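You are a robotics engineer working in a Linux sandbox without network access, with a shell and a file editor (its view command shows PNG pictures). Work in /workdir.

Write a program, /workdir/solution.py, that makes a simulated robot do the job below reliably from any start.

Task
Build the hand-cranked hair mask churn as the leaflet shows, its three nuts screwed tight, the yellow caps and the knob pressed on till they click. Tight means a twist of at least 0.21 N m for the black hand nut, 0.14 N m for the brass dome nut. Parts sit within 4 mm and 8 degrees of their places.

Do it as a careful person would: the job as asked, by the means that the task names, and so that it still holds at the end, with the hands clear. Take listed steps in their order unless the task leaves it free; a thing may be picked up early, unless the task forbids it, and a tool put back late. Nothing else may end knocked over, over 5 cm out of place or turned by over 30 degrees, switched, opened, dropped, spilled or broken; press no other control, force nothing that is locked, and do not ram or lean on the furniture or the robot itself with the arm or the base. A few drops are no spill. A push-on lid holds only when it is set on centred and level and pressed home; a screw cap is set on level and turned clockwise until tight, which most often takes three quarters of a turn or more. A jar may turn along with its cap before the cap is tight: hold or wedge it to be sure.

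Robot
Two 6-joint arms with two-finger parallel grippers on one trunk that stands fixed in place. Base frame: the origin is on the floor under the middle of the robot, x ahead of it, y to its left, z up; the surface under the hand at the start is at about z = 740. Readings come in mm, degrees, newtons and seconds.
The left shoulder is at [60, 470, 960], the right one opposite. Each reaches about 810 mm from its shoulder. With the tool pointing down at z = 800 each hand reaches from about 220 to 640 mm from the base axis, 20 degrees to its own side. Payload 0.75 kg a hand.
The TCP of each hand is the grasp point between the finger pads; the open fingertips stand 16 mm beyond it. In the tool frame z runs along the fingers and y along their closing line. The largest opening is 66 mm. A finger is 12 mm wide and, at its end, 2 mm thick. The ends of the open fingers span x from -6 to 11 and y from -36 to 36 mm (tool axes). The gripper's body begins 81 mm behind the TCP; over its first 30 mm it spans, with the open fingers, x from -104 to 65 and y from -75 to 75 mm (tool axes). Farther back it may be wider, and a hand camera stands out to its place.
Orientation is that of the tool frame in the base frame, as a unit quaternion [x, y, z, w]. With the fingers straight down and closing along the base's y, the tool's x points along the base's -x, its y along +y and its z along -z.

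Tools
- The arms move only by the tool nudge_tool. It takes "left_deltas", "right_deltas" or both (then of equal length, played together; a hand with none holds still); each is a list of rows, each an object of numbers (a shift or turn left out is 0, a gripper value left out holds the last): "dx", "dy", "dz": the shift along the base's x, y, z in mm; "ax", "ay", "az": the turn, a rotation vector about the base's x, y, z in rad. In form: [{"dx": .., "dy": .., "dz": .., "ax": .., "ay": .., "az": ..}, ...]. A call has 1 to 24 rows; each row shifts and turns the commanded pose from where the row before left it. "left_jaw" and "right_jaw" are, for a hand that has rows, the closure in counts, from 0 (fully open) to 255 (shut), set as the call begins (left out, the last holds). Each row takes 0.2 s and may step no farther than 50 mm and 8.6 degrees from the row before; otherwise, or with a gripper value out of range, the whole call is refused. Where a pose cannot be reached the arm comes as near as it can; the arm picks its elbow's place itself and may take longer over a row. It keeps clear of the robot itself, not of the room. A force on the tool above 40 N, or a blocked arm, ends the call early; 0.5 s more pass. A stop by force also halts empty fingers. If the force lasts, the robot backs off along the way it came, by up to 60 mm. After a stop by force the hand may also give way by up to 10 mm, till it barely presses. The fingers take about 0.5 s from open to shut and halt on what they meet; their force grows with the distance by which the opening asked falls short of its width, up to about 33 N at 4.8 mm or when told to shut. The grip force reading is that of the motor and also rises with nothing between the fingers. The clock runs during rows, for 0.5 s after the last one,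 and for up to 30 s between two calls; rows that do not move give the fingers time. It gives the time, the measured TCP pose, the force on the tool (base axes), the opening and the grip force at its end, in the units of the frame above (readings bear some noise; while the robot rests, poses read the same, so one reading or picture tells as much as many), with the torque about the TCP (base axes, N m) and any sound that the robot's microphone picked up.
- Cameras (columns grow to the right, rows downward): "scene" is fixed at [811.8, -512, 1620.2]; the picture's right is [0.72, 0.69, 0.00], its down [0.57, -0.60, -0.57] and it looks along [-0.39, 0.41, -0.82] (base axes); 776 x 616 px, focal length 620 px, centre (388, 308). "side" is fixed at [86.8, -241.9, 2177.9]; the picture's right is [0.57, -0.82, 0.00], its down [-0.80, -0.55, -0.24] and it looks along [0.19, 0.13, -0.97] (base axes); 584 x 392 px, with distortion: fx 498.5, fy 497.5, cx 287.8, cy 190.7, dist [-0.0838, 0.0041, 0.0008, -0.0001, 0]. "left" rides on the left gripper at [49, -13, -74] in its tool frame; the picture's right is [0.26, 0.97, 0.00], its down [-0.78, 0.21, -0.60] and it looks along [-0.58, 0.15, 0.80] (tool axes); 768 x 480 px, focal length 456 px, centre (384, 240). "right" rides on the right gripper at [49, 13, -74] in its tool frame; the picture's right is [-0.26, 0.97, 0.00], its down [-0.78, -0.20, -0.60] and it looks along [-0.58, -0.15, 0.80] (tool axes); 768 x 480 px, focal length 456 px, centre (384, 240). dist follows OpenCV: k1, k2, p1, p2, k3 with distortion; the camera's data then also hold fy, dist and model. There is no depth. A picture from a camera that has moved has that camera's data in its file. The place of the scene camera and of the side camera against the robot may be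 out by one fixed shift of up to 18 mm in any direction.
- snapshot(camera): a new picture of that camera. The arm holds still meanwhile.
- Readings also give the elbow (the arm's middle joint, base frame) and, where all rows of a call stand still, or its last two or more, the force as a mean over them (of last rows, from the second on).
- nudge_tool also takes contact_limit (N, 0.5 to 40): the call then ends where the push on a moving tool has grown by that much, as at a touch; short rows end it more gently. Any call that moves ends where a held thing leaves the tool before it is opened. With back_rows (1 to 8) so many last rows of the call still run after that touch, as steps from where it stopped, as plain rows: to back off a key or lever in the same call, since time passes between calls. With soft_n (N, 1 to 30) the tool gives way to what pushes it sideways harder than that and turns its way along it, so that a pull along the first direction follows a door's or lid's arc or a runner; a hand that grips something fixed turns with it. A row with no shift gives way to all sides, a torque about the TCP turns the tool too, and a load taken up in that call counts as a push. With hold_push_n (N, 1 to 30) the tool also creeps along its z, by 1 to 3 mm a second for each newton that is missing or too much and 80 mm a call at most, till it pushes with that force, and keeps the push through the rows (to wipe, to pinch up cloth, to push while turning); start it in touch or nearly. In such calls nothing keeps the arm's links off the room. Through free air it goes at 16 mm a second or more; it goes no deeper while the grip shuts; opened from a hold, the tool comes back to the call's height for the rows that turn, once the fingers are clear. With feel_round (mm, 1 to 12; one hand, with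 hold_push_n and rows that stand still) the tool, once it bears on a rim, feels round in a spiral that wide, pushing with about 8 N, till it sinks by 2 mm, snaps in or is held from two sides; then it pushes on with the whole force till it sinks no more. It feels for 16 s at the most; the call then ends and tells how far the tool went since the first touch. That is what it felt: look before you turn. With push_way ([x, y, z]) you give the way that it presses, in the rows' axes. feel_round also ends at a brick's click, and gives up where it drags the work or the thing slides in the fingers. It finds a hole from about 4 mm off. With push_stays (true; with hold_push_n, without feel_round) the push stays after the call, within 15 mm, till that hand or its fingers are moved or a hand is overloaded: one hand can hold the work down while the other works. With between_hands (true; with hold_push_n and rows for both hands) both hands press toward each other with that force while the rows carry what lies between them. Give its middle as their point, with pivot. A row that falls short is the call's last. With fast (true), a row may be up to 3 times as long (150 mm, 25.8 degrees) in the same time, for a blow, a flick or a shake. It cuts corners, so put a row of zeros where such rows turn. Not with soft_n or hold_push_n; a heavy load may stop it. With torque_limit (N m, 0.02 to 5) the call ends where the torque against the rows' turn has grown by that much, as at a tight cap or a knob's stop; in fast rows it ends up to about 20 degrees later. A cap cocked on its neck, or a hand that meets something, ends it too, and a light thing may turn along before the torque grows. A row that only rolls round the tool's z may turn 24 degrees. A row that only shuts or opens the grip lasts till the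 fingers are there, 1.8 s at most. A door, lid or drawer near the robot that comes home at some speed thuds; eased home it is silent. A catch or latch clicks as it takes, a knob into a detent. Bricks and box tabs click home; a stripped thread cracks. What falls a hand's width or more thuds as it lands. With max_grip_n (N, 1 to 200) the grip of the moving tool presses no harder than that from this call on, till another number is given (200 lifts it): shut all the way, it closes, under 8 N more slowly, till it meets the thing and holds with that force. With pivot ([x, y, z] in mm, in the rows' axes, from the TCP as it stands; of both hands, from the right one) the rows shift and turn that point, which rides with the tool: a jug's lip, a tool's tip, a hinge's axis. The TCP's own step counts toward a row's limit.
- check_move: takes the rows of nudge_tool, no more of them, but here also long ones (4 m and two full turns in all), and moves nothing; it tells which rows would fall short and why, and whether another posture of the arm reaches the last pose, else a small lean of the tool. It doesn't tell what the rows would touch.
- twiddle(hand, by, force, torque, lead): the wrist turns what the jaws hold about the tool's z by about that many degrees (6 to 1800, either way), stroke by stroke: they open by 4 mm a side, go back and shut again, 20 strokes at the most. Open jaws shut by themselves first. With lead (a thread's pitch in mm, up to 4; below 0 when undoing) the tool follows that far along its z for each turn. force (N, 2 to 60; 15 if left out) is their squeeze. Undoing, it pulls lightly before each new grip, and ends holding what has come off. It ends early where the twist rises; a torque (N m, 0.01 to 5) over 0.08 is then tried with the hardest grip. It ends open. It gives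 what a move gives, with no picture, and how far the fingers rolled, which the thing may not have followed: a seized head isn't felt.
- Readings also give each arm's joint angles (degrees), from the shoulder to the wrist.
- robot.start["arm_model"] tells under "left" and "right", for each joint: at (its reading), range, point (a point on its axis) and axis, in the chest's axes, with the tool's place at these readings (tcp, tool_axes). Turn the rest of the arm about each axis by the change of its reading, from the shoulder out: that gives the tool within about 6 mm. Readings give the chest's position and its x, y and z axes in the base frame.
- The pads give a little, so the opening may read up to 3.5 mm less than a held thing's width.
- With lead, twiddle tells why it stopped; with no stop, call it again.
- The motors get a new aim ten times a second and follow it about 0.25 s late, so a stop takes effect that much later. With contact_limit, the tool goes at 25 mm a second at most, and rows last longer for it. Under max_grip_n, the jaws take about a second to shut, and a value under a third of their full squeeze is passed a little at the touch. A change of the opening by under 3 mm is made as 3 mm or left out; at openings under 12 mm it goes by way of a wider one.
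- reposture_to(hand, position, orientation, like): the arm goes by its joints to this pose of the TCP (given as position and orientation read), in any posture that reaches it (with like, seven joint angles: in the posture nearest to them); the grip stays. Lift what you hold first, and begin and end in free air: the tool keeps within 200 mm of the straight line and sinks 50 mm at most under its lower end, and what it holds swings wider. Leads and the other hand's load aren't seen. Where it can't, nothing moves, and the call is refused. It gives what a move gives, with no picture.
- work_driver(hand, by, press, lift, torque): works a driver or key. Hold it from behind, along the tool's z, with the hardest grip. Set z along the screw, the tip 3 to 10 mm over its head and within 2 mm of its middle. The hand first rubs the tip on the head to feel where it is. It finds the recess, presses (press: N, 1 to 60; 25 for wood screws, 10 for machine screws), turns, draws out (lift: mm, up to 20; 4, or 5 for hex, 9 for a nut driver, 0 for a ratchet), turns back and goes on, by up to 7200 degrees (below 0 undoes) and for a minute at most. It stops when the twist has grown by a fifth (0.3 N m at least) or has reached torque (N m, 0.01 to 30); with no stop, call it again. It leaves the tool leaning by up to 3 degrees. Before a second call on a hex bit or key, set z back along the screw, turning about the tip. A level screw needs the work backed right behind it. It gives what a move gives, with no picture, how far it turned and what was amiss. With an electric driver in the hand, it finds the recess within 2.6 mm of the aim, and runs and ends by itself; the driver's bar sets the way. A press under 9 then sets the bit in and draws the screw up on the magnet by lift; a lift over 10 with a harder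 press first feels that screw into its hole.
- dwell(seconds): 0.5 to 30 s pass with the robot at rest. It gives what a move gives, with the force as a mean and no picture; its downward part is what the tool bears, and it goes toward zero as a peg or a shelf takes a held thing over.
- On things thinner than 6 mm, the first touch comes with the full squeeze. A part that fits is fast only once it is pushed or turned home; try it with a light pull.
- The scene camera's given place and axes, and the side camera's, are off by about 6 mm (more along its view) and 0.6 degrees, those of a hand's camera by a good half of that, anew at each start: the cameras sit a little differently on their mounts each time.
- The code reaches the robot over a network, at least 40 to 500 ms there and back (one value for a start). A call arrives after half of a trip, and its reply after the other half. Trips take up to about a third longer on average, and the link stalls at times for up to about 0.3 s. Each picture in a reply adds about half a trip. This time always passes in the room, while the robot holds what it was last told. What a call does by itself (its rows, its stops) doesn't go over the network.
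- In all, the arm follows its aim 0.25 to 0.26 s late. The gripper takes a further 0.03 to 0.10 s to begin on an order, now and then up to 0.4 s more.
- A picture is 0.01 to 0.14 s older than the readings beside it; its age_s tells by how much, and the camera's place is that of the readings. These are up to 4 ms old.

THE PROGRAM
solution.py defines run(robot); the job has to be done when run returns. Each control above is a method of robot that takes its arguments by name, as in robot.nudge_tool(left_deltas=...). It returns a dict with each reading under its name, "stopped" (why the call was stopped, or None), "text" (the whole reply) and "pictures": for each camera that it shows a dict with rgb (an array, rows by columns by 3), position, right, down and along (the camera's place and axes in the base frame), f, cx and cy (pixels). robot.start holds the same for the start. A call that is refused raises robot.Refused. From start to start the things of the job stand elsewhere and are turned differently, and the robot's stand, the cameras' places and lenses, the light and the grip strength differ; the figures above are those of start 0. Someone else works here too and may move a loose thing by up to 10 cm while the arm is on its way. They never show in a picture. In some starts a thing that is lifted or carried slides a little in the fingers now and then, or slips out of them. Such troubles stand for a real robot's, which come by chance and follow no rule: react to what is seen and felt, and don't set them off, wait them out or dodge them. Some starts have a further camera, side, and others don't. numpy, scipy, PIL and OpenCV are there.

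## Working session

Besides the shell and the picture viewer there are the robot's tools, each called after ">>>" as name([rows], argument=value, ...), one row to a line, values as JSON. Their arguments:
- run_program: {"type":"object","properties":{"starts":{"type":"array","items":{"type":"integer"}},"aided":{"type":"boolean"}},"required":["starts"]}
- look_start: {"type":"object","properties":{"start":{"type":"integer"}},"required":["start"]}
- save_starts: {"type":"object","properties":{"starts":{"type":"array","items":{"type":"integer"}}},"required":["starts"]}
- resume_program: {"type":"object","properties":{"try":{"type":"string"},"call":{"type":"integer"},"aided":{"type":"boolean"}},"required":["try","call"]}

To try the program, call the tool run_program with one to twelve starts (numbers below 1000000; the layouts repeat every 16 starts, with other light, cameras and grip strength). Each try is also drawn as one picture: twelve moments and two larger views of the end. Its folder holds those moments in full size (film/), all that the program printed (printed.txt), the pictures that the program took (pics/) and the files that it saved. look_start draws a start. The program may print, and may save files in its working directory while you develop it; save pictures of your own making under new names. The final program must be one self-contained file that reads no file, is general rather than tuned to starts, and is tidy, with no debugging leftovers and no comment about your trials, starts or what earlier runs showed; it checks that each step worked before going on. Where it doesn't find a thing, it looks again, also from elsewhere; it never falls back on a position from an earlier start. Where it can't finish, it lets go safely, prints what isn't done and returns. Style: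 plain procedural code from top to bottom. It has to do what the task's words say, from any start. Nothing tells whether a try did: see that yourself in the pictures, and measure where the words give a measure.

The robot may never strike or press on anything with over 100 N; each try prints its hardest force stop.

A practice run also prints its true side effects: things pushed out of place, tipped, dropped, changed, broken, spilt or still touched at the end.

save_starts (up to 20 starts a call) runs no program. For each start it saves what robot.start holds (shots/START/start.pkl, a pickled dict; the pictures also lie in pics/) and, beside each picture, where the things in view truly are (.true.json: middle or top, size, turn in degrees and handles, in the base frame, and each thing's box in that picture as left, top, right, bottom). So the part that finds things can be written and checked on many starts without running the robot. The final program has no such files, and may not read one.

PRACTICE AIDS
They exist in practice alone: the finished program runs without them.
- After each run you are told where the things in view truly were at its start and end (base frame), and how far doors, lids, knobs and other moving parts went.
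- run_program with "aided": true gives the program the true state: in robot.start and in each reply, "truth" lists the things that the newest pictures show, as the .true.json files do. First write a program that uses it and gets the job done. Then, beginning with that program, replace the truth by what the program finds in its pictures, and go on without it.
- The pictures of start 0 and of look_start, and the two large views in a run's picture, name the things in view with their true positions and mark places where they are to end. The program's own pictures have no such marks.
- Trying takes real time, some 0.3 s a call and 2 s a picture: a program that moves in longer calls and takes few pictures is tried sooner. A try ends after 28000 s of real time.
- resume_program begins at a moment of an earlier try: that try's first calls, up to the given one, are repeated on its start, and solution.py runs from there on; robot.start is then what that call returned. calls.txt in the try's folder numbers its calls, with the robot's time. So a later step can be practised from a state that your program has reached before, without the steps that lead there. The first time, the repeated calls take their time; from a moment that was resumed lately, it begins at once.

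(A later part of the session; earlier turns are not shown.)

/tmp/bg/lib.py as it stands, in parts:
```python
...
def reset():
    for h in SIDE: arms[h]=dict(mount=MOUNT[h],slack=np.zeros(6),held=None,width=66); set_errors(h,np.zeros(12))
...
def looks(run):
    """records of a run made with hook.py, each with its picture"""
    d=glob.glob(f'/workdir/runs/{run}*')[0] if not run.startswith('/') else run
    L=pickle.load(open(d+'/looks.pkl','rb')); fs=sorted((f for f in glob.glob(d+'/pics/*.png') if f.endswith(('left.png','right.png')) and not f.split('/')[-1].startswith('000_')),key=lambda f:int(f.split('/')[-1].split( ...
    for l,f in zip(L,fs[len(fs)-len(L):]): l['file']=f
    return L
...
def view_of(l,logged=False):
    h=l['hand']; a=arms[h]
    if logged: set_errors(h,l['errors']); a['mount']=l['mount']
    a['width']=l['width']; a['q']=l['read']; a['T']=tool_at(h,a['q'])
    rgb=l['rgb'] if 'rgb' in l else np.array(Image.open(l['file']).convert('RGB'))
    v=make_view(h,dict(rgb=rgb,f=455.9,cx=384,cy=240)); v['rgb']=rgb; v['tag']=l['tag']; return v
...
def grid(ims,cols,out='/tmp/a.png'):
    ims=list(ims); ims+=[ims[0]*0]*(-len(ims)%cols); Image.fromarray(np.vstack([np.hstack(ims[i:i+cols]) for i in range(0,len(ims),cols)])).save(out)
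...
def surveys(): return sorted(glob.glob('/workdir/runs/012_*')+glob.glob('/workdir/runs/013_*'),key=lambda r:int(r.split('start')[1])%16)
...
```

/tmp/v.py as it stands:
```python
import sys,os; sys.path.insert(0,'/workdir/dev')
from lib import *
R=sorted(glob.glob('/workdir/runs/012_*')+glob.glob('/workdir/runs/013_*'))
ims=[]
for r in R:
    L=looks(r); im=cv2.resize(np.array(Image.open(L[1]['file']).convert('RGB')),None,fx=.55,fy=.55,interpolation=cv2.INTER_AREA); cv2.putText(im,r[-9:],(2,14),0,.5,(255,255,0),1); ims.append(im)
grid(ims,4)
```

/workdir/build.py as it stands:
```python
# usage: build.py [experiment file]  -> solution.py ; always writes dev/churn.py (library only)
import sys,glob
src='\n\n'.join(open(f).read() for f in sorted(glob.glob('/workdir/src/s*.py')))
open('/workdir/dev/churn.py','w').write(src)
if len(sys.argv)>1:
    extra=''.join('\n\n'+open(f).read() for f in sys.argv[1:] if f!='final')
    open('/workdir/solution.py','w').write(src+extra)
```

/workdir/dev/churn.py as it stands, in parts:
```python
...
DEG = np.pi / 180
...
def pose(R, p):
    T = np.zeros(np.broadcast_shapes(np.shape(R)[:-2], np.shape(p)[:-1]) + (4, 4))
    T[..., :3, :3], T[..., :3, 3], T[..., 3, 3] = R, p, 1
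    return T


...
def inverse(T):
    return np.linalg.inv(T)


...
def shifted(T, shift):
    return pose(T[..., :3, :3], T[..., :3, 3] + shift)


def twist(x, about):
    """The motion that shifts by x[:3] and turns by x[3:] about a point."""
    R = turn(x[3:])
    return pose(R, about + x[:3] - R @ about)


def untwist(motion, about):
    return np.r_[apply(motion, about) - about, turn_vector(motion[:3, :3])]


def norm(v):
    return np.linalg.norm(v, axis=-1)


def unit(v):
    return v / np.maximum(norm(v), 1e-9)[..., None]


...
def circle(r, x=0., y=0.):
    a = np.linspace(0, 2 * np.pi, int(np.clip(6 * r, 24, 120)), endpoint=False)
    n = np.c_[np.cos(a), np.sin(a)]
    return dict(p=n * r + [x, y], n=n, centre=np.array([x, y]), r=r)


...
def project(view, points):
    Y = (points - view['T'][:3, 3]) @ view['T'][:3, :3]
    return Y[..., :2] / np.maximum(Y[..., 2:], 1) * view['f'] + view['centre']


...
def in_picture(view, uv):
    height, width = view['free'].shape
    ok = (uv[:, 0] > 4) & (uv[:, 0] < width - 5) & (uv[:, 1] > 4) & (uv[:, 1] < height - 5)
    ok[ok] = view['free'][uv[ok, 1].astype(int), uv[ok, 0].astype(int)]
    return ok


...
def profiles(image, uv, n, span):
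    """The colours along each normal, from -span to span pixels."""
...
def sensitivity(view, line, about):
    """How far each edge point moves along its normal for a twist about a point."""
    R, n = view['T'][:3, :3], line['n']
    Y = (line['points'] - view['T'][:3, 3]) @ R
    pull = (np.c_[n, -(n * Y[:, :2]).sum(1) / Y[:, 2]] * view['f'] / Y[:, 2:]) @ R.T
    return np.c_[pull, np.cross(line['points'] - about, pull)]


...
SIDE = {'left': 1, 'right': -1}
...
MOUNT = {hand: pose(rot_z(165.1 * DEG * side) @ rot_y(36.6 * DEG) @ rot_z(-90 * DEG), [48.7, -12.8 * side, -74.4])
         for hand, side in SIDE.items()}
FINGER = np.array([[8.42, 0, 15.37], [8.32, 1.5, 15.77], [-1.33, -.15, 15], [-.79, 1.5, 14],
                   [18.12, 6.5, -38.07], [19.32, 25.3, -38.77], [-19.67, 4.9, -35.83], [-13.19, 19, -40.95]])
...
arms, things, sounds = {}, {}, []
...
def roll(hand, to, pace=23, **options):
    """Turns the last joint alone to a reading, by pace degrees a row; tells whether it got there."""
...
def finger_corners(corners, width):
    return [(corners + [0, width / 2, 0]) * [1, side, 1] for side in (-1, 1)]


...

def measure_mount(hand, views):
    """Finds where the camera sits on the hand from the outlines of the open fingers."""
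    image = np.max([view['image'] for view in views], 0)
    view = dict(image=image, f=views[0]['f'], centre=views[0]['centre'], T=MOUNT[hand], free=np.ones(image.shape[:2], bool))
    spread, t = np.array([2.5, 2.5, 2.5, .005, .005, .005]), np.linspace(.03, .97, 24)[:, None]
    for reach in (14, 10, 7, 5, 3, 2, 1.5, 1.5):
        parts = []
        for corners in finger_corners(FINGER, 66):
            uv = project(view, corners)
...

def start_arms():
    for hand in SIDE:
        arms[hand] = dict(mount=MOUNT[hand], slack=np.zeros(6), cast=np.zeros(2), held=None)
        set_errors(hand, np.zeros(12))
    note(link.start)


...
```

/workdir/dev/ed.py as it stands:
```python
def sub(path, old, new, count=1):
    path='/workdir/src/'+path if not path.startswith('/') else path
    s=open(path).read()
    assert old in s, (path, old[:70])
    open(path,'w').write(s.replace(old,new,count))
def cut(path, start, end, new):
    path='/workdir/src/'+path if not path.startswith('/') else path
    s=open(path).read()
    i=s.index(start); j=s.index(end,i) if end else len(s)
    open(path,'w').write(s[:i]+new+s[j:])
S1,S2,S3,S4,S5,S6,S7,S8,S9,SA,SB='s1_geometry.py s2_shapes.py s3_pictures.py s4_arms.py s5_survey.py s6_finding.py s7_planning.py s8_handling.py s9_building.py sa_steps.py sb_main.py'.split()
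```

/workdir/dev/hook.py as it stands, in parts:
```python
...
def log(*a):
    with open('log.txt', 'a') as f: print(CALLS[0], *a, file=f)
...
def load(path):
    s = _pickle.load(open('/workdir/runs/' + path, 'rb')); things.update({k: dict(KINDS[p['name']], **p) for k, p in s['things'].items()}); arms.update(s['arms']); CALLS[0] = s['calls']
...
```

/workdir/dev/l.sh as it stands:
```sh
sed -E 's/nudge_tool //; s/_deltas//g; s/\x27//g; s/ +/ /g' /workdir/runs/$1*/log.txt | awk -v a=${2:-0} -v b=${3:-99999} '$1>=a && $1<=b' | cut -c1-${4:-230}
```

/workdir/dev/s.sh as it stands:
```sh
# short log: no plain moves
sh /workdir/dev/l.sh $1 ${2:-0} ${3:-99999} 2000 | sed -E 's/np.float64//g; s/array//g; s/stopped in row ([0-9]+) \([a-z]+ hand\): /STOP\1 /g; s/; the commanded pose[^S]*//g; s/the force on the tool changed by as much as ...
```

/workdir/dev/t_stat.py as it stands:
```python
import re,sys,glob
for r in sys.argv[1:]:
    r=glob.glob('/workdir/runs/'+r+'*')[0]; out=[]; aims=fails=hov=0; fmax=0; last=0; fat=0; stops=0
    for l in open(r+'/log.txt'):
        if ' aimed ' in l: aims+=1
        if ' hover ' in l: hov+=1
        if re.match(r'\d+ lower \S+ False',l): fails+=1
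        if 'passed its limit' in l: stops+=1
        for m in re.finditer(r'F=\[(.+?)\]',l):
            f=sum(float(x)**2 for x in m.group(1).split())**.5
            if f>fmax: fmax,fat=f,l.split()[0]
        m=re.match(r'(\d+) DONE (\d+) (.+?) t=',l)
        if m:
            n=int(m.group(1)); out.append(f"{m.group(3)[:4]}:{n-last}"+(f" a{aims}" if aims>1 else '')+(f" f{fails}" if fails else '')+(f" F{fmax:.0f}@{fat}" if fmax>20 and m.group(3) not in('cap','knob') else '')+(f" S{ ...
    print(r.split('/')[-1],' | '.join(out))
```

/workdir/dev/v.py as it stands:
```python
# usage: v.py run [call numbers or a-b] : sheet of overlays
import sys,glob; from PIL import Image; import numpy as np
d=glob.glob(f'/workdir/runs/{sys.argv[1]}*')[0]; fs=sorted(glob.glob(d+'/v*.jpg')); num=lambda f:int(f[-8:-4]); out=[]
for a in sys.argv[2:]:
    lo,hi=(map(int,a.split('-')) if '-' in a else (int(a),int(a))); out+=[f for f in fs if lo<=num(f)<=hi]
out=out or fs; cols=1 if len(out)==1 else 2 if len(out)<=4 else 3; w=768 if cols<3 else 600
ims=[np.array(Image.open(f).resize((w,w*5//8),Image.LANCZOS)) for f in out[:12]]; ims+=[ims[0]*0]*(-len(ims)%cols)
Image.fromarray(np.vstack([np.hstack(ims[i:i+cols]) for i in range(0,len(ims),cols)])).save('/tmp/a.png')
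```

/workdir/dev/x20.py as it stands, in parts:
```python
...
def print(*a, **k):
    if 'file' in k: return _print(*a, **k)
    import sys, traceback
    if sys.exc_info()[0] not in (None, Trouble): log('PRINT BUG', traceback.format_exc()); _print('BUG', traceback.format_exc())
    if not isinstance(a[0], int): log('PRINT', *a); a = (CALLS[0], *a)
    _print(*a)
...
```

```bash
cd /workdir; python3 dev/t_stat.py 038_start18; sh dev/s.sh 038_start22 40 142 220; python3 dev/v.py 038_start22 66-86
```

```text
038_start18 pot:106 | bar:42 | padd:37 | padd:30 | slee:54 | slee:42 | brid:38 F29@343 | nut:100 | nut:107 | coll:35 | bush:39 | bush:25 | gear:181 a7 f15 | gear:30 f1 | cap:38 | cap:28 | big :36 | cran:29 | dome:113 | knob:33 f1
46 wrong way knob 0.33 5
46 wrong way cap -0.47 5
46 wrong way cap -0.48 6
46 wrong way cap -0.06 3
46 wrong way cap -0.32 7
46 wrong way dome nut 0.79 3
46 wrong way dome nut 0.91 3
46 wrong way dome nut -0.14 7
46 {mat: 0.0, base: 0.57, bridge: 0.51, sleeve: 0.66, sleeve 2: 0.66, big gear: 0.57, pot: 0.5, bar: 0.48, dome nut: 0.9, cap: 0.77, gear: 0.74, gear 2: 0.73, bush: 0.71, cap 2: 0.68, nut: 0.66, nut 2: 0.64, knob: 0.64, 
48 churn True ((0.46), 508) [1.4 1. 0.5] [-0.1 0. -0.2] z 0.3
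54 churn True ((0.76), 353) [-1.8 -1.6 -0.3] [-0. 0.1 0.1] z 0.0
58 {left: 1, right: 1, max_grip_n: 200, left_jaw: 255, right_jaw: 255} t=150 l p=[489.8 119.5 796.8] F=[-2.7 3.7 0.1] w=7.4 g=32.9 r p=[494.6 -93.5 806.6] F=[0.6 1.3 7.5] w=7.4 g=33.0 
59 {left: 3, right: 3} t=151 l p=[484.5 118.5 798.4] F=[ 0.9 -0.5 -13.1] w=7.4 g=32.6 r p=[489.7 -94.3 808.1] F=[ 0.2 1.4 -10.5] w=7.4 g=33.1 
60 {left: 3, right: 3} t=152 l p=[490.7 119. 805.5] F=[-1.3 0. -9.9] w=7.4 g=33.5 r p=[494.8 -93.9 816.5] F=[-2.7 -1.7 -9.9] w=7.4 g=32.5 
61 {left: 3, right: 3} t=154 l p=[491.3 119.5 804.9] F=[ 7. -5.7 -9.1] w=7.4 g=32.5 r p=[495.1 -93.7 814.2] F=[-0.9 -0.4 -9.7] w=7.4 g=33.3 
62 {left: 12, right: 12} t=157 l p=[457.5 81.6 802. ] F=[-6.5 5.8 -6.6] w=7.8 g=32.9 r p=[ 461.4 -132.1 807.5] F=[ 8.5 6.8 -8.5] w=7.4 g=33.5 
63 {left: 3, right: 3} t=158 l p=[460.1 77.9 804.3] F=[ 5.7 -4.8 -10.4] w=7.8 g=33.2 r p=[ 463.5 -135.8 811.2] F=[ 3.2 3. -10.7] w=7.4 g=33.2 
64 {left: 3, right: 3} t=159 l p=[458.9 79.8 802.4] F=[ 5.8 -6.3 -8.3] w=7.4 g=33.1 r p=[ 465.6 -133.4 813.3] F=[ 5.1 5. -11.6] w=7.4 g=33.0 
65 {left: 4, right: 4} t=161 l p=[457.2 79.3 797.6] F=[-7.3 5.6 3.8] w=7.8 g=33.2 r p=[ 463.5 -134. 806.8] F=[-1.7 -0.1 2.5] w=7.4 g=33.4 
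70 churn True ((0.47), 488) [-0.1 1.9 1.2] [ 0.2 -0.2 0.2] z 1.3
73 churn True ((0.76), 354) [-0.1 -1.8 -1.3] [-0.2 0.2 -0.1] z -0.1
73 slid [491.4 10.8 747.9] [459.4 -29.2 747.9] [458.6 -30.1 747.9] 574 590
73 plan pot [458.6 -30.1] 0.6 [(left, (0.6), tilt, 20, ([458.3, -5. , 765.9]))]
77 part pot True 0.83 [-0.2 -0.6 1.8] [-0.6 0.5 -0. ] at [261.6 -93.2 1.6] tool [-65.7 9.5 99.5]
82 {left: 1, max_grip_n: 200, left_jaw: 255} t=187 l p=[531.7 185.5 802. ] F=[ 0.2 -0.8 5.2] w=3.4 g=33.0 
85 grip True ((0.47), 97) [ 1.8 -0.6 1.7] [ 0.3 0.6 -1.7]
85 churn False ((0.38), 322) [0. 0. 0.1] [ 0.1 0. -0. ] z 0.0
85 PRINT Trouble: the churn is not where it was.
116 grip True ((0.74), 95) [ 0.9 -0.5 -1.1] [-0.1 -2. -1.9]
121 hover 9 [ 0.2 -0.1 9.4]
124 lower -1 False [ 1.1 -2. 1.6] [-4.1 1.9 11.1]
128 plan pot [459.2 -30.1] 0.9 [(left, (0.9), tilt, 15, ([458.9, -5.1, 765.9]))]
130 part pot True 0.79 [-1.2 -0.8 1.1] [-0.9 0. 0. ] at [330.4 -32.3 1.4] tool [-61.8 -11.5 102.7]
135 {left: 1, max_grip_n: 200, left_jaw: 255} t=307 l p=[487.6 252.2 802.3] F=[0.1 0.7 7.3] w=2.2 g=33.2 
140 grip True ((0.7), 91) [ 2.5 0.1 -0.6] [-0.4 -0.1 -0.3]
140 churn False ((0.38), 266) [ 0. -0. 0.1] [0.1 0.1 0. ] z 0.0
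140 PRINT Trouble: the churn is not where it was.
```

View /workdir/runs/038_start22/film.png

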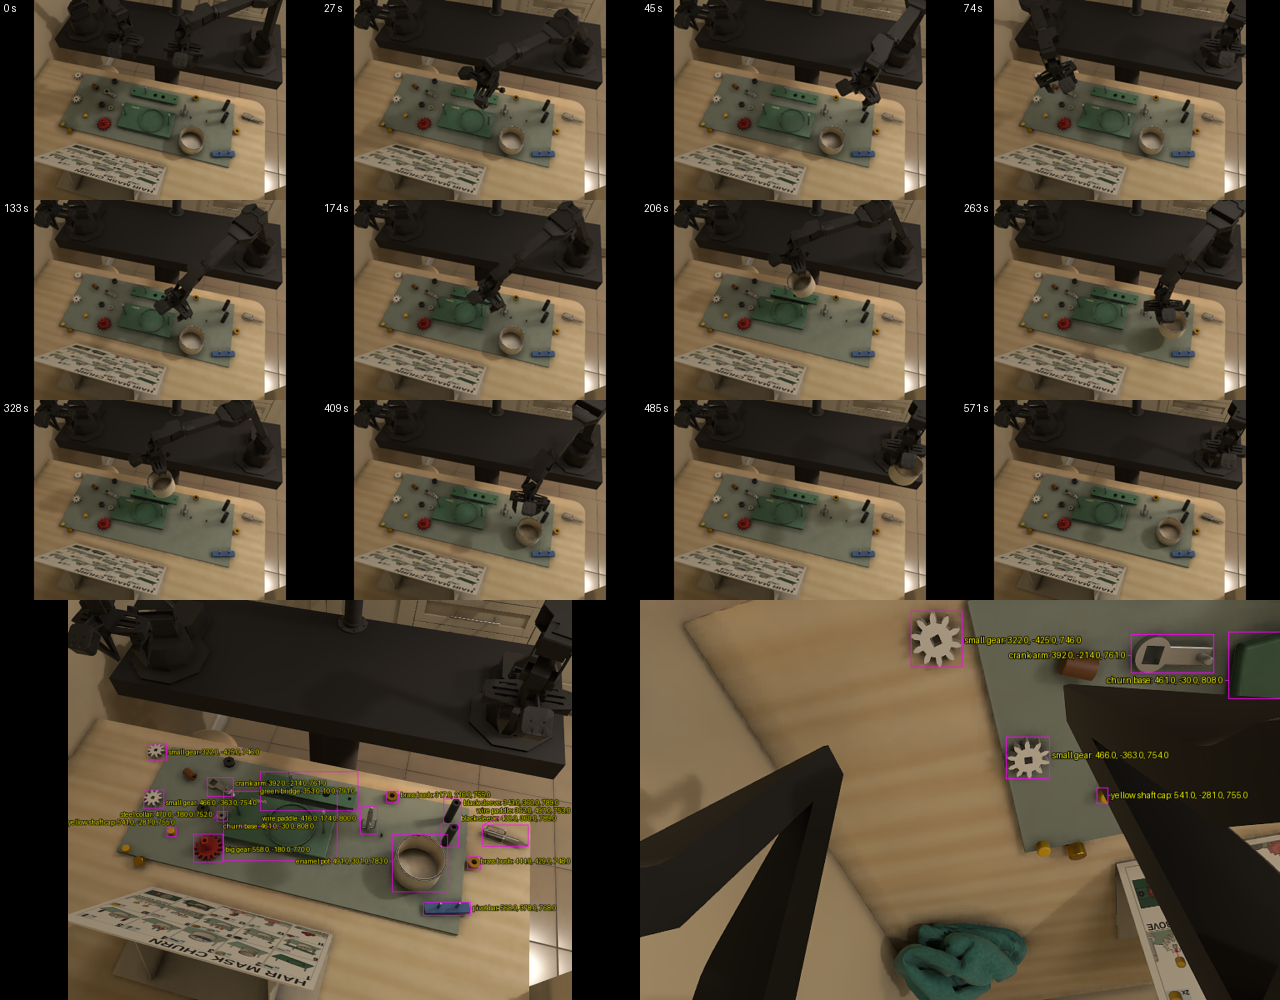

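View /tmp/a.png

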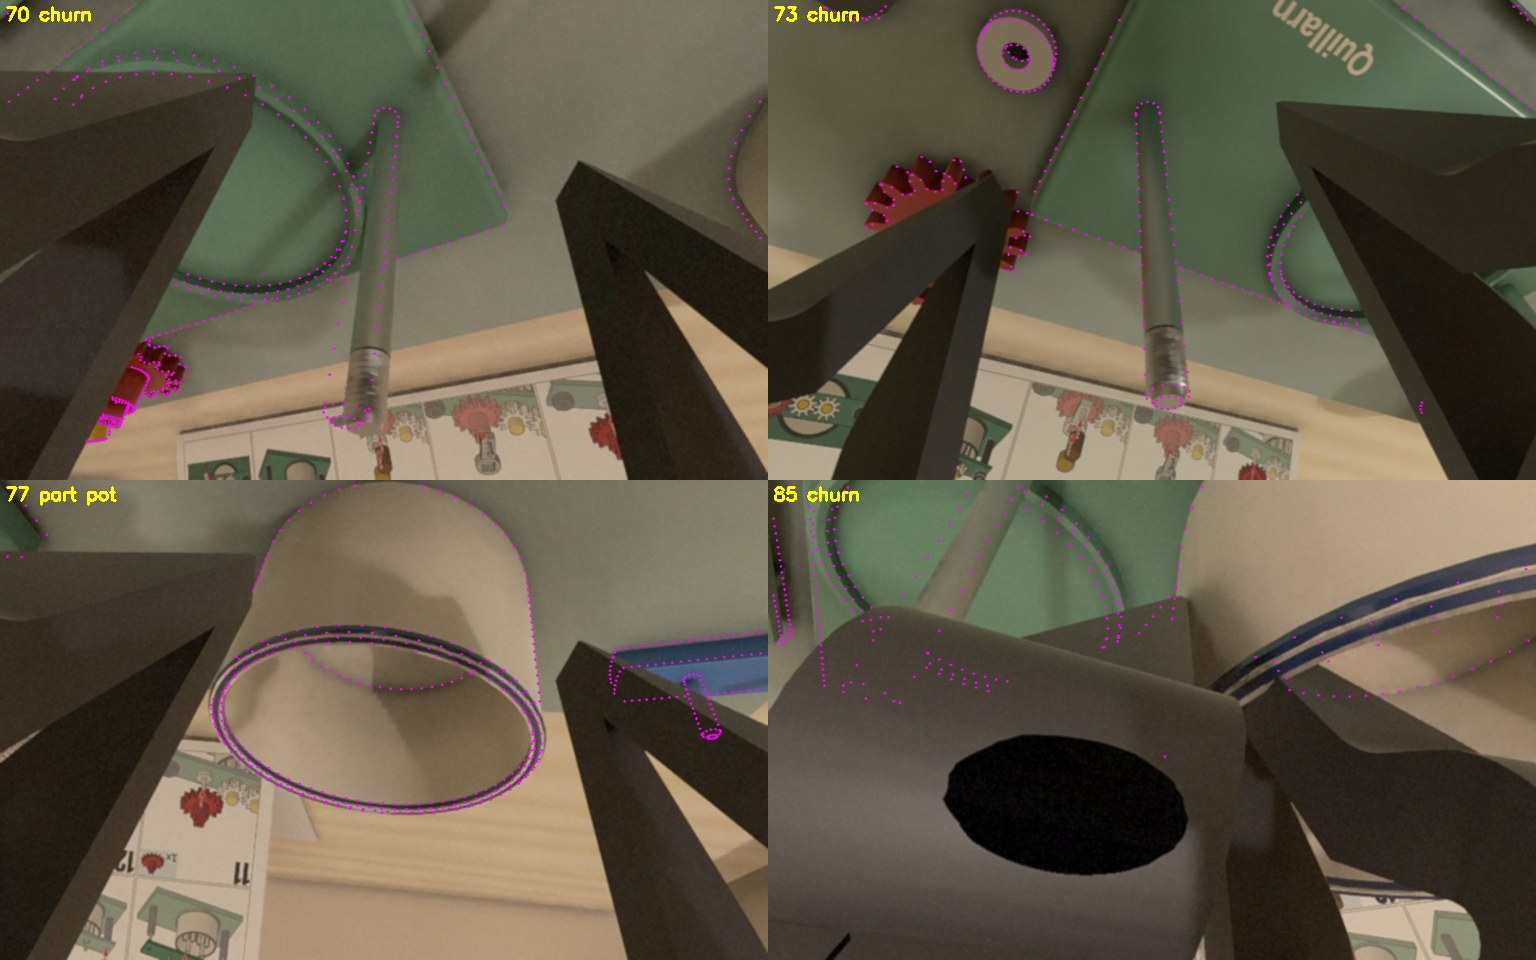

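```bash
cd /workdir && ls runs/038_start22/pics | sed -n 1,70p | tr '\n' ' '; cat dev/v.py
```

```text
000_left.json 000_left.png 000_right.json 000_right.png 000_scene.json 000_scene.png 000_side.json 000_side.png 005_left.json 005_left.png 008_left.json 008_left.png 010_left.json 010_left.png 013_left.json 013_left.png 016_left.json 016_left.png 018_left.json 018_left.png 021_left.json 021_left.png 023_left.json 023_left.png 026_left.json 026_left.png 030_left.json 030_left.png 034_right.json 034_right.png 037_right.json 037_right.png 039_right.json 039_right.png 042_right.json 042_right.png 044_right.json 044_right.png 047_right.json 047_right.png 049_right.json 049_right.png 052_right.json 052_right.png 054_right.json 054_right.png 058_right.json 058_right.png 063_left.json 063_left.png 070_right.json 070_right.png 088_left.json 088_left.png 091_right.json 091_right.png 096_left.json 096_left.png 105_left.json 105_left.png 110_left.json 110_left.png 113_left.json 113_left.png 115_left.json 115_left.png 118_left.json 118_left.png 122_left.json 122_left.png # usage: v.py run [call numbers or a-b] : sheet of overlays
import sys,glob; from PIL import Image; import numpy as np
d=glob.glob(f'/workdir/runs/{sys.argv[1]}*')[0]; fs=sorted(glob.glob(d+'/v*.jpg')); num=lambda f:int(f[-8:-4]); out=[]
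for a in sys.argv[2:]:
    lo,hi=(map(int,a.split('-')) if '-' in a else (int(a),int(a))); out+=[f for f in fs if lo<=num(f)<=hi]
out=out or fs; cols=1 if len(out)==1 else 2 if len(out)<=4 else 3; w=768 if cols<3 else 600
ims=[np.array(Image.open(f).resize((w,w*5//8),Image.LANCZOS)) for f in out[:12]]; ims+=[ims[0]*0]*(-len(ims)%cols)
Image.fromarray(np.vstack([np.hstack(ims[i:i+cols]) for i in range(0,len(ims),cols)])).save('/tmp/a.png')
```

```bash
cd /workdir/dev && export OMP_NUM_THREADS=1 && cat > /tmp/m.py <<'EOF'
import sys; sys.path.insert(0,'/workdir/dev')
from lib import *
for r in sorted(glob.glob('/workdir/runs/03[3-8]*')):
    L=looks(r); out=r[-11:]
    for h in SIDE:
        l=[l for l in L if l['hand']==h and l['tag']!='survey']
        if not l: continue
        l=l[0]; j=json.load(open(l['file'][:-4]+'.json'))
        x=untwist(l['mount']@inverse(MOUNT[h]),MOUNT[h][:3,3]); out+=f" | {h} f={j['f']:.1f} c={j['cx']},{j['cy']} {x[:3].round(1)} {(x[3:]/DEG).round(2)}"
    print(out)
print(j)
EOF
python3 /tmp/m.py
```

```text
033_start12 | left f=455.9 c=384.0,240.0 [ 1.7 -0.6 -1.2] [-0.27 -0.14 -0.05] | right f=455.9 c=384.0,240.0 [-2.2 -0.3  4.9] [-0.26 -0.1   0.3 ]
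/033_start5 | left f=455.9 c=384.0,240.0 [ 0.6 -0.8  0.8] [0.09 0.39 0.03] | right f=455.9 c=384.0,240.0 [ 3.6  0.3 -4.1] [ 0.28  0.02 -0.09]
/034_start0 | left f=455.9 c=384.0,240.0 [ 2.   1.  -1.5] [-0.35  0.49  0.17] | right f=455.9 c=384.0,240.0 [-2.6 -1.5  1.1] [ 0.09 -0.18  0.29]
/034_start3 | left f=455.9 c=384.0,240.0 [-0.8 -4.   6.1] [-0.17  0.03 -0.35] | right f=455.9 c=384.0,240.0 [-2.4  2.6  0.3] [-0.08 -0.19  0.21]
/035_start3 | left f=455.9 c=384.0,240.0 [-0.8 -4.   6.1] [-0.18  0.03 -0.35] | right f=455.9 c=384.0,240.0 [-2.4  2.6  0.3] [-0.07 -0.19  0.21]
/035_start4 | left f=455.9 c=384.0,240.0 [4.8 0.4 0.5] [-0.19 -0.   -0.02] | right f=455.9 c=384.0,240.0 [ 0.3  2.  -0.2] [ 0.02  0.07 -0.19]
036_start17 | left f=455.9 c=384.0,240.0 [ 6.4 -0.5 -4.2] [ 0.21  0.38 -0.33] | right f=455.9 c=384.0,240.0 [ 0.7  3.5 -1.9] [-0.25  0.24  0.04]
036_start19 | left f=455.9 c=384.0,240.0 [ 2.9  1.3 -3.3] [-0.14  0.41 -0.2 ] | right f=455.9 c=384.0,240.0 [-1.7 -2.3  2.5] [ 0.16 -0.17  0.24]
037_start23 | left f=455.9 c=384.0,240.0 [-2.   0.   1.6] [-0.08 -0.08 -0.06] | right f=455.9 c=384.0,240.0 [-2.4  2.3  4.5] [-0.17  0.24  0.1 ]
037_start29 | left f=455.9 c=384.0,240.0 [0.8 0.5 0.6] [-0.02  0.07  0.24] | right f=455.9 c=384.0,240.0 [-2.9 -3.3 -0.3] [ 0.09 -0.18  0.21]
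038_start18 | left f=455.9 c=384.0,240.0 [-1.7  3.6  2.2] [ 0.04  0.37 -0.02] | right f=455.9 c=384.0,240.0 [ 0.5  0.1 -4.5] [ 0.03 -0.22  0.07]
038_start22 | left f=455.9 c=384.0,240.0 [-4.1 -2.9  7.4] [ 1.17  0.15 -1.73] | right f=455.9 c=384.0,240.0 [-0.7  3.1 -5.1] [-0.18  0.16  0.03]
{'position': [429.5, -138.0, 897.1], 'right': [-0.4846, 0.8717, 0.0722], 'down': [0.6233, 0.2862, 0.7277], 'along': [0.6137, 0.3977, -0.6821], 'f': 455.9, 'cx': 384.0, 'cy': 240.0, 'age_s': 0.036}
```

```bash
cd /workdir && export OMP_NUM_THREADS=1 && cat > /tmp/e.py <<'EOF'
import sys; sys.path.insert(0,'/workdir/dev')
from ed import *
cut(S4, 'def measure_mount(', 'def start_arms(', '''def finger_outline(view):
    """The edge points, in the tool's frame, of the ends of the open fingers."""
    t, rows = np.linspace(.03, .97, 24)[:, None], []
    for corners in finger_corners(FINGER, 66):
        uv = project(view, corners)
        hull = cv2.convexHull(np.float32(uv), returnPoints=False)[:, 0]
        for a, b in zip(hull, np.roll(hull, -1)):
            if min(a, b) < 4:
                points = (corners[a] + t * (corners[b] - corners[a]))[::1 if norm(uv[b] - uv[a]) > 20 else 8]
                rows.append(np.c_[points, np.tile(unit(uv[b] - uv[a])[::-1] * [1, -1], (len(points), 1))])
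    rows = np.vstack(rows)
    rows = rows[in_picture(view, project(view, rows[:, :3])) & (rows[:, 2] > -22)]
    return dict(points=rows[:, :3], uv=project(view, rows[:, :3]), n=rows[:, 3:])


def fit_fingers(view, nominal):
    """Moves a view's camera till the fingers' outline lies where the picture turns bright; gives how well it does, and the pose."""
    spread = np.array([3, 3, 3, .005, .005, .005])
    for reach in (14, 10, 7, 5, 3, 2, 1.5, 1.5):
        line, span = finger_outline(view), int(2 * reach) + 2
        grey = profiles(view['image'], line['uv'], line['n'], span).mean(2)
        rise = np.maximum(grey[:, 2:] - grey[:, :-2], 0) ** 3 / (grey[:, :-2] + 8) + 1e-9
        offset = rise @ np.arange(1 - span, span) / rise.sum(1)
        eye = view['T'][:3, 3]
        A, so_far, x = -sensitivity(view, line, eye), untwist(view['T'] @ inverse(nominal), nominal[:3, 3]), np.zeros(6)
        for _ in range(5):
            weight = 1 / (1 + ((offset - A @ x) / (.5 * reach)) ** 2)
            x = np.linalg.solve(A.T @ (A * weight[:, None]) + np.diag(spread ** -2), A.T @ (weight * offset) - so_far / spread ** 2)
        view['T'] = twist(x, eye) @ view['T']
    return np.mean(weight * np.log((grey[:, -1] + 8) / (grey[:, 0] + 8))), view['T']


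def measure_mount(hand, views):
    """Finds where the camera sits on the hand from the open fingers, which are dark in all views."""
    image = np.max([view['image'] for view in views], 0)
    view = dict(views[0], image=image, free=np.ones(image.shape[:2], bool))
    fits = [fit_fingers(dict(view, T=shifted(MOUNT[hand], 5 * np.array(cell) - 5)), MOUNT[hand]) for cell in np.ndindex(3, 3, 3)]
    arms[hand]['mount'] = max(fits, key=lambda guess: guess[0])[1]


''')
EOF
python3 /tmp/e.py; python3 build.py > /dev/null; cat > dev/t_mount.py <<'EOF'
from lib import *
import time
_ff=C.fit_fingers; R=[]
def ff(v,n): r=_ff(v,n); R.append(r); return r
C.fit_fingers=ff; ims=[]
for r in sorted(glob.glob('/workdir/runs/03[3-8]*'))+surveys():
    reset(); V=[view_of(l) for l in looks(r) if l['tag']=='survey']; out=r[-11:]
    for h in SIDE:
        R.clear(); t=time.time(); own=[v for v in V if v['hand']==h]; measure_mount(h,own); M=arms[h]['mount']
        x=untwist(M@inverse(MOUNT[h]),MOUNT[h][:3,3]); same=[norm((T-M)[:3,3])<.5 for _,T in R]
        out+=f" | {h} {x[:3].round(1)} {(x[3:]/DEG).round(2)} best {max(s for s,_ in R):.2f} same {sum(same)} other {max([s for (s,_),a in zip(R,same) if not a] or [0]):.2f} {time.time()-t:.1f}s"
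        if '038_start22' in r:
            im=np.uint8(np.max([v['image'] for v in own],0)).copy()
            for u in finger_outline(dict(own[0],T=M,free=np.ones((480,768),bool)))['uv']: cv2.circle(im,tuple(np.int32(u)),1,(255,0,255),-1)
            ims.append(im)
    print(out,flush=True)
grid(ims,2)
EOF
cd dev; python3 t_mount.py
```

```text
033_start12 | left [ 1.7 -0.6 -1.2] [-0.27 -0.14 -0.05] best 1.20 same 17 other 0.63 0.2s | right [-2.2 -0.3  4.9] [-0.26 -0.1   0.3 ] best 1.14 same 19 other 0.56 0.2s
/033_start5 | left [ 0.6 -0.8  0.8] [0.09 0.39 0.03] best 1.17 same 17 other 0.83 0.2s | right [ 3.6  0.3 -4.1] [ 0.28  0.01 -0.09] best 1.15 same 17 other 0.64 0.2s
/034_start0 | left [ 2.   1.  -1.5] [-0.35  0.49  0.17] best 1.15 same 14 other 0.64 0.2s | right [-2.6 -1.5  1.1] [ 0.09 -0.18  0.29] best 1.14 same 16 other 0.47 0.2s
/034_start3 | left [-0.8 -4.1  6.1] [-0.19  0.03 -0.36] best 1.19 same 12 other 0.80 0.2s | right [-2.4  2.6  0.3] [-0.07 -0.19  0.21] best 1.18 same 14 other 0.63 0.2s
/035_start3 | left [-0.8 -4.1  6.1] [-0.19  0.03 -0.36] best 1.19 same 13 other 0.67 0.2s | right [-2.4  2.6  0.3] [-0.07 -0.19  0.21] best 1.18 same 14 other 0.61 0.2s
/035_start4 | left [4.8 0.4 0.5] [-0.19 -0.01 -0.02] best 1.13 same 12 other 0.58 0.2s | right [ 0.3  2.  -0.2] [ 0.02  0.07 -0.19] best 1.13 same 17 other 0.60 0.2s
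036_start17 | left [ 6.4 -0.5 -4.2] [ 0.22  0.38 -0.32] best 1.16 same 11 other 0.67 0.2s | right [ 0.7  3.5 -1.9] [-0.25  0.24  0.05] best 1.12 same 16 other 0.61 0.2s
036_start19 | left [ 2.9  1.4 -3.3] [-0.13  0.4  -0.2 ] best 1.15 same 14 other 0.63 0.2s | right [-1.6 -2.3  2.5] [ 0.16 -0.16  0.24] best 1.17 same 18 other 0.42 0.2s
037_start23 | left [-2.   0.   1.6] [-0.08 -0.08 -0.06] best 1.26 same 16 other 0.92 0.2s | right [-2.4  2.3  4.5] [-0.16  0.24  0.1 ] best 1.18 same 16 other 0.57 0.2s
037_start29 | left [0.8 0.5 0.6] [-0.02  0.07  0.24] best 1.21 same 18 other 0.64 0.2s | right [-2.9 -3.4 -0.4] [ 0.09 -0.17  0.21] best 1.11 same 15 other 0.45 0.2s
038_start18 | left [-1.7  3.6  2.2] [ 0.05  0.37 -0.02] best 1.06 same 17 other 0.57 0.2s | right [ 0.5  0.1 -4.5] [ 0.03 -0.21  0.07] best 1.13 same 16 other 0.58 0.2s
038_start22 | left [-9.2 -3.9  5.1] [ 0.05 -0.17 -0.13] best 1.17 same 6 other 0.83 0.2s | right [-0.7  3.1 -5.1] [-0.18  0.17  0.03] best 1.12 same 15 other 0.63 0.2s
012_start96 | left [2.  3.2 3.3] [-0.02 -0.13 -0.15] best 1.26 same 12 other 0.50 0.2s | right [ 1.   2.5 -5. ] [ 0.3   0.24 -0.06] best 1.10 same 13 other 0.70 0.2s
012_start97 | left [0.1 0.7 1.8] [-0.33  0.04 -0.05] best 1.14 same 17 other 0.63 0.2s | right [-3.3  1.3  1.9] [-0.07  0.09 -0.39] best 1.12 same 13 other 0.60 0.2s
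012_start98 | left [ 0.2 -3.6  1.2] [-0.04 -0.25 -0.07] best 1.15 same 18 other 0.67 0.2s | right [-4.4  1.8  6.9] [ 0.14  0.09 -0.1 ] best 1.13 same 13 other 0.72 0.2s
012_start99 | left [-4.   3.5  4.3] [-0.22 -0.14 -0.33] best 1.18 same 14 other 0.47 0.2s | right [-2.3 -1.2  5.2] [0.27 0.19 0.03] best 1.21 same 14 other 0.63 0.2s
12_start100 | left [-1.4 -2.7  3.2] [-0.11  0.18  0.34] best 1.13 same 17 other 0.63 0.2s | right [ 0.7 -0.7 -4.7] [ 0.18 -0.23 -0.09] best 1.09 same 19 other 0.78 0.2s
3_start1108 | left [ 3.  -1.1 -6.7] [ 0.13  0.06 -0.34] best 1.18 same 15 other 0.63 0.2s | right [-3.7 -0.7  4.1] [-0.04 -0.13 -0.13] best 1.22 same 15 other 0.61 0.2s
12_start101 | left [-3.9 -2.4 -3.1] [-0.25 -0.03  0.05] best 1.13 same 13 other 0.81 0.2s | right [-2.1  2.6  0.9] [ 0.14 -0.21 -0.08] best 1.15 same 14 other 0.66 0.2s
12_start102 | left [-1.5 -3.6 -6.6] [ 0.02 -0.06 -0.07] best 1.13 same 13 other 0.74 0.2s | right [0.7 1.5 1.2] [-0.17 -0.22 -0.18] best 1.09 same 17 other 0.61 0.2s
12_start103 | left [ 2.   0.6 -3. ] [-0.16 -0.1  -0.09] best 1.28 same 21 other 0.56 0.2s | right [-0.5 -1.6  1.6] [ 0.19  0.08 -0.2 ] best 1.24 same 17 other 0.63 0.2s
12_start104 | left [ 0.4 -0.8 -1.4] [-0.22 -0.21 -0.12] best 1.20 same 18 other 0.85 0.2s | right [ 6.2  1.9 -5.5] [ 0.13 -0.16  0.08] best 1.13 same 10 other 0.58 0.2s
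12_start105 | left [ 0.7 -1.1  2.1] [-0.21  0.02  0.11] best 1.16 same 15 other 0.68 0.2s | right [ 1.6  2.1 -4.7] [0.16 0.17 0.05] best 1.12 same 14 other 0.60 0.2s
12_start106 | left [ 6.5 -4.2 -4.9] [-0.11  0.06 -0.06] best 1.12 same 12 other 0.64 0.2s | right [-2.8 -1.   1.6] [-0.21 -0.33  0.33] best 1.07 same 14 other 0.54 0.2s
12_start107 | left [ 2.6 -2.1 -1.3] [ 0.07 -0.07 -0.09] best 1.02 same 17 other 0.67 0.2s | right [-5.6  0.6 -0.2] [-0.07  0.09  0.04] best 1.09 same 15 other 0.77 0.2s
3_start2109 | left [ 3.6 -2.3 -7.4] [-0.11 -0.19 -0.06] best 1.20 same 14 other 0.70 0.2s | right [ 1.6 -0.6 -1.7] [ 0.19 -0.31  0.14] best 1.18 same 18 other 0.49 0.2s
3_start3118 | left [-4.6 -2.2  0.5] [-0.18  0.32 -0.34] best 1.05 same 14 other 0.64 0.2s | right [ 2.6  5.3 -2.5] [-0.11  0.04  0.01] best 1.08 same 13 other 0.36 0.2s
3_start4127 | left [ 0.9  1.6 -2.8] [ 0.09  0.07 -0.23] best 1.20 same 19 other 0.51 0.2s | right [-1.4 -2.8 -1.4] [-0.01 -0.19  0.02] best 1.25 same 16 other 0.45 0.2s
```

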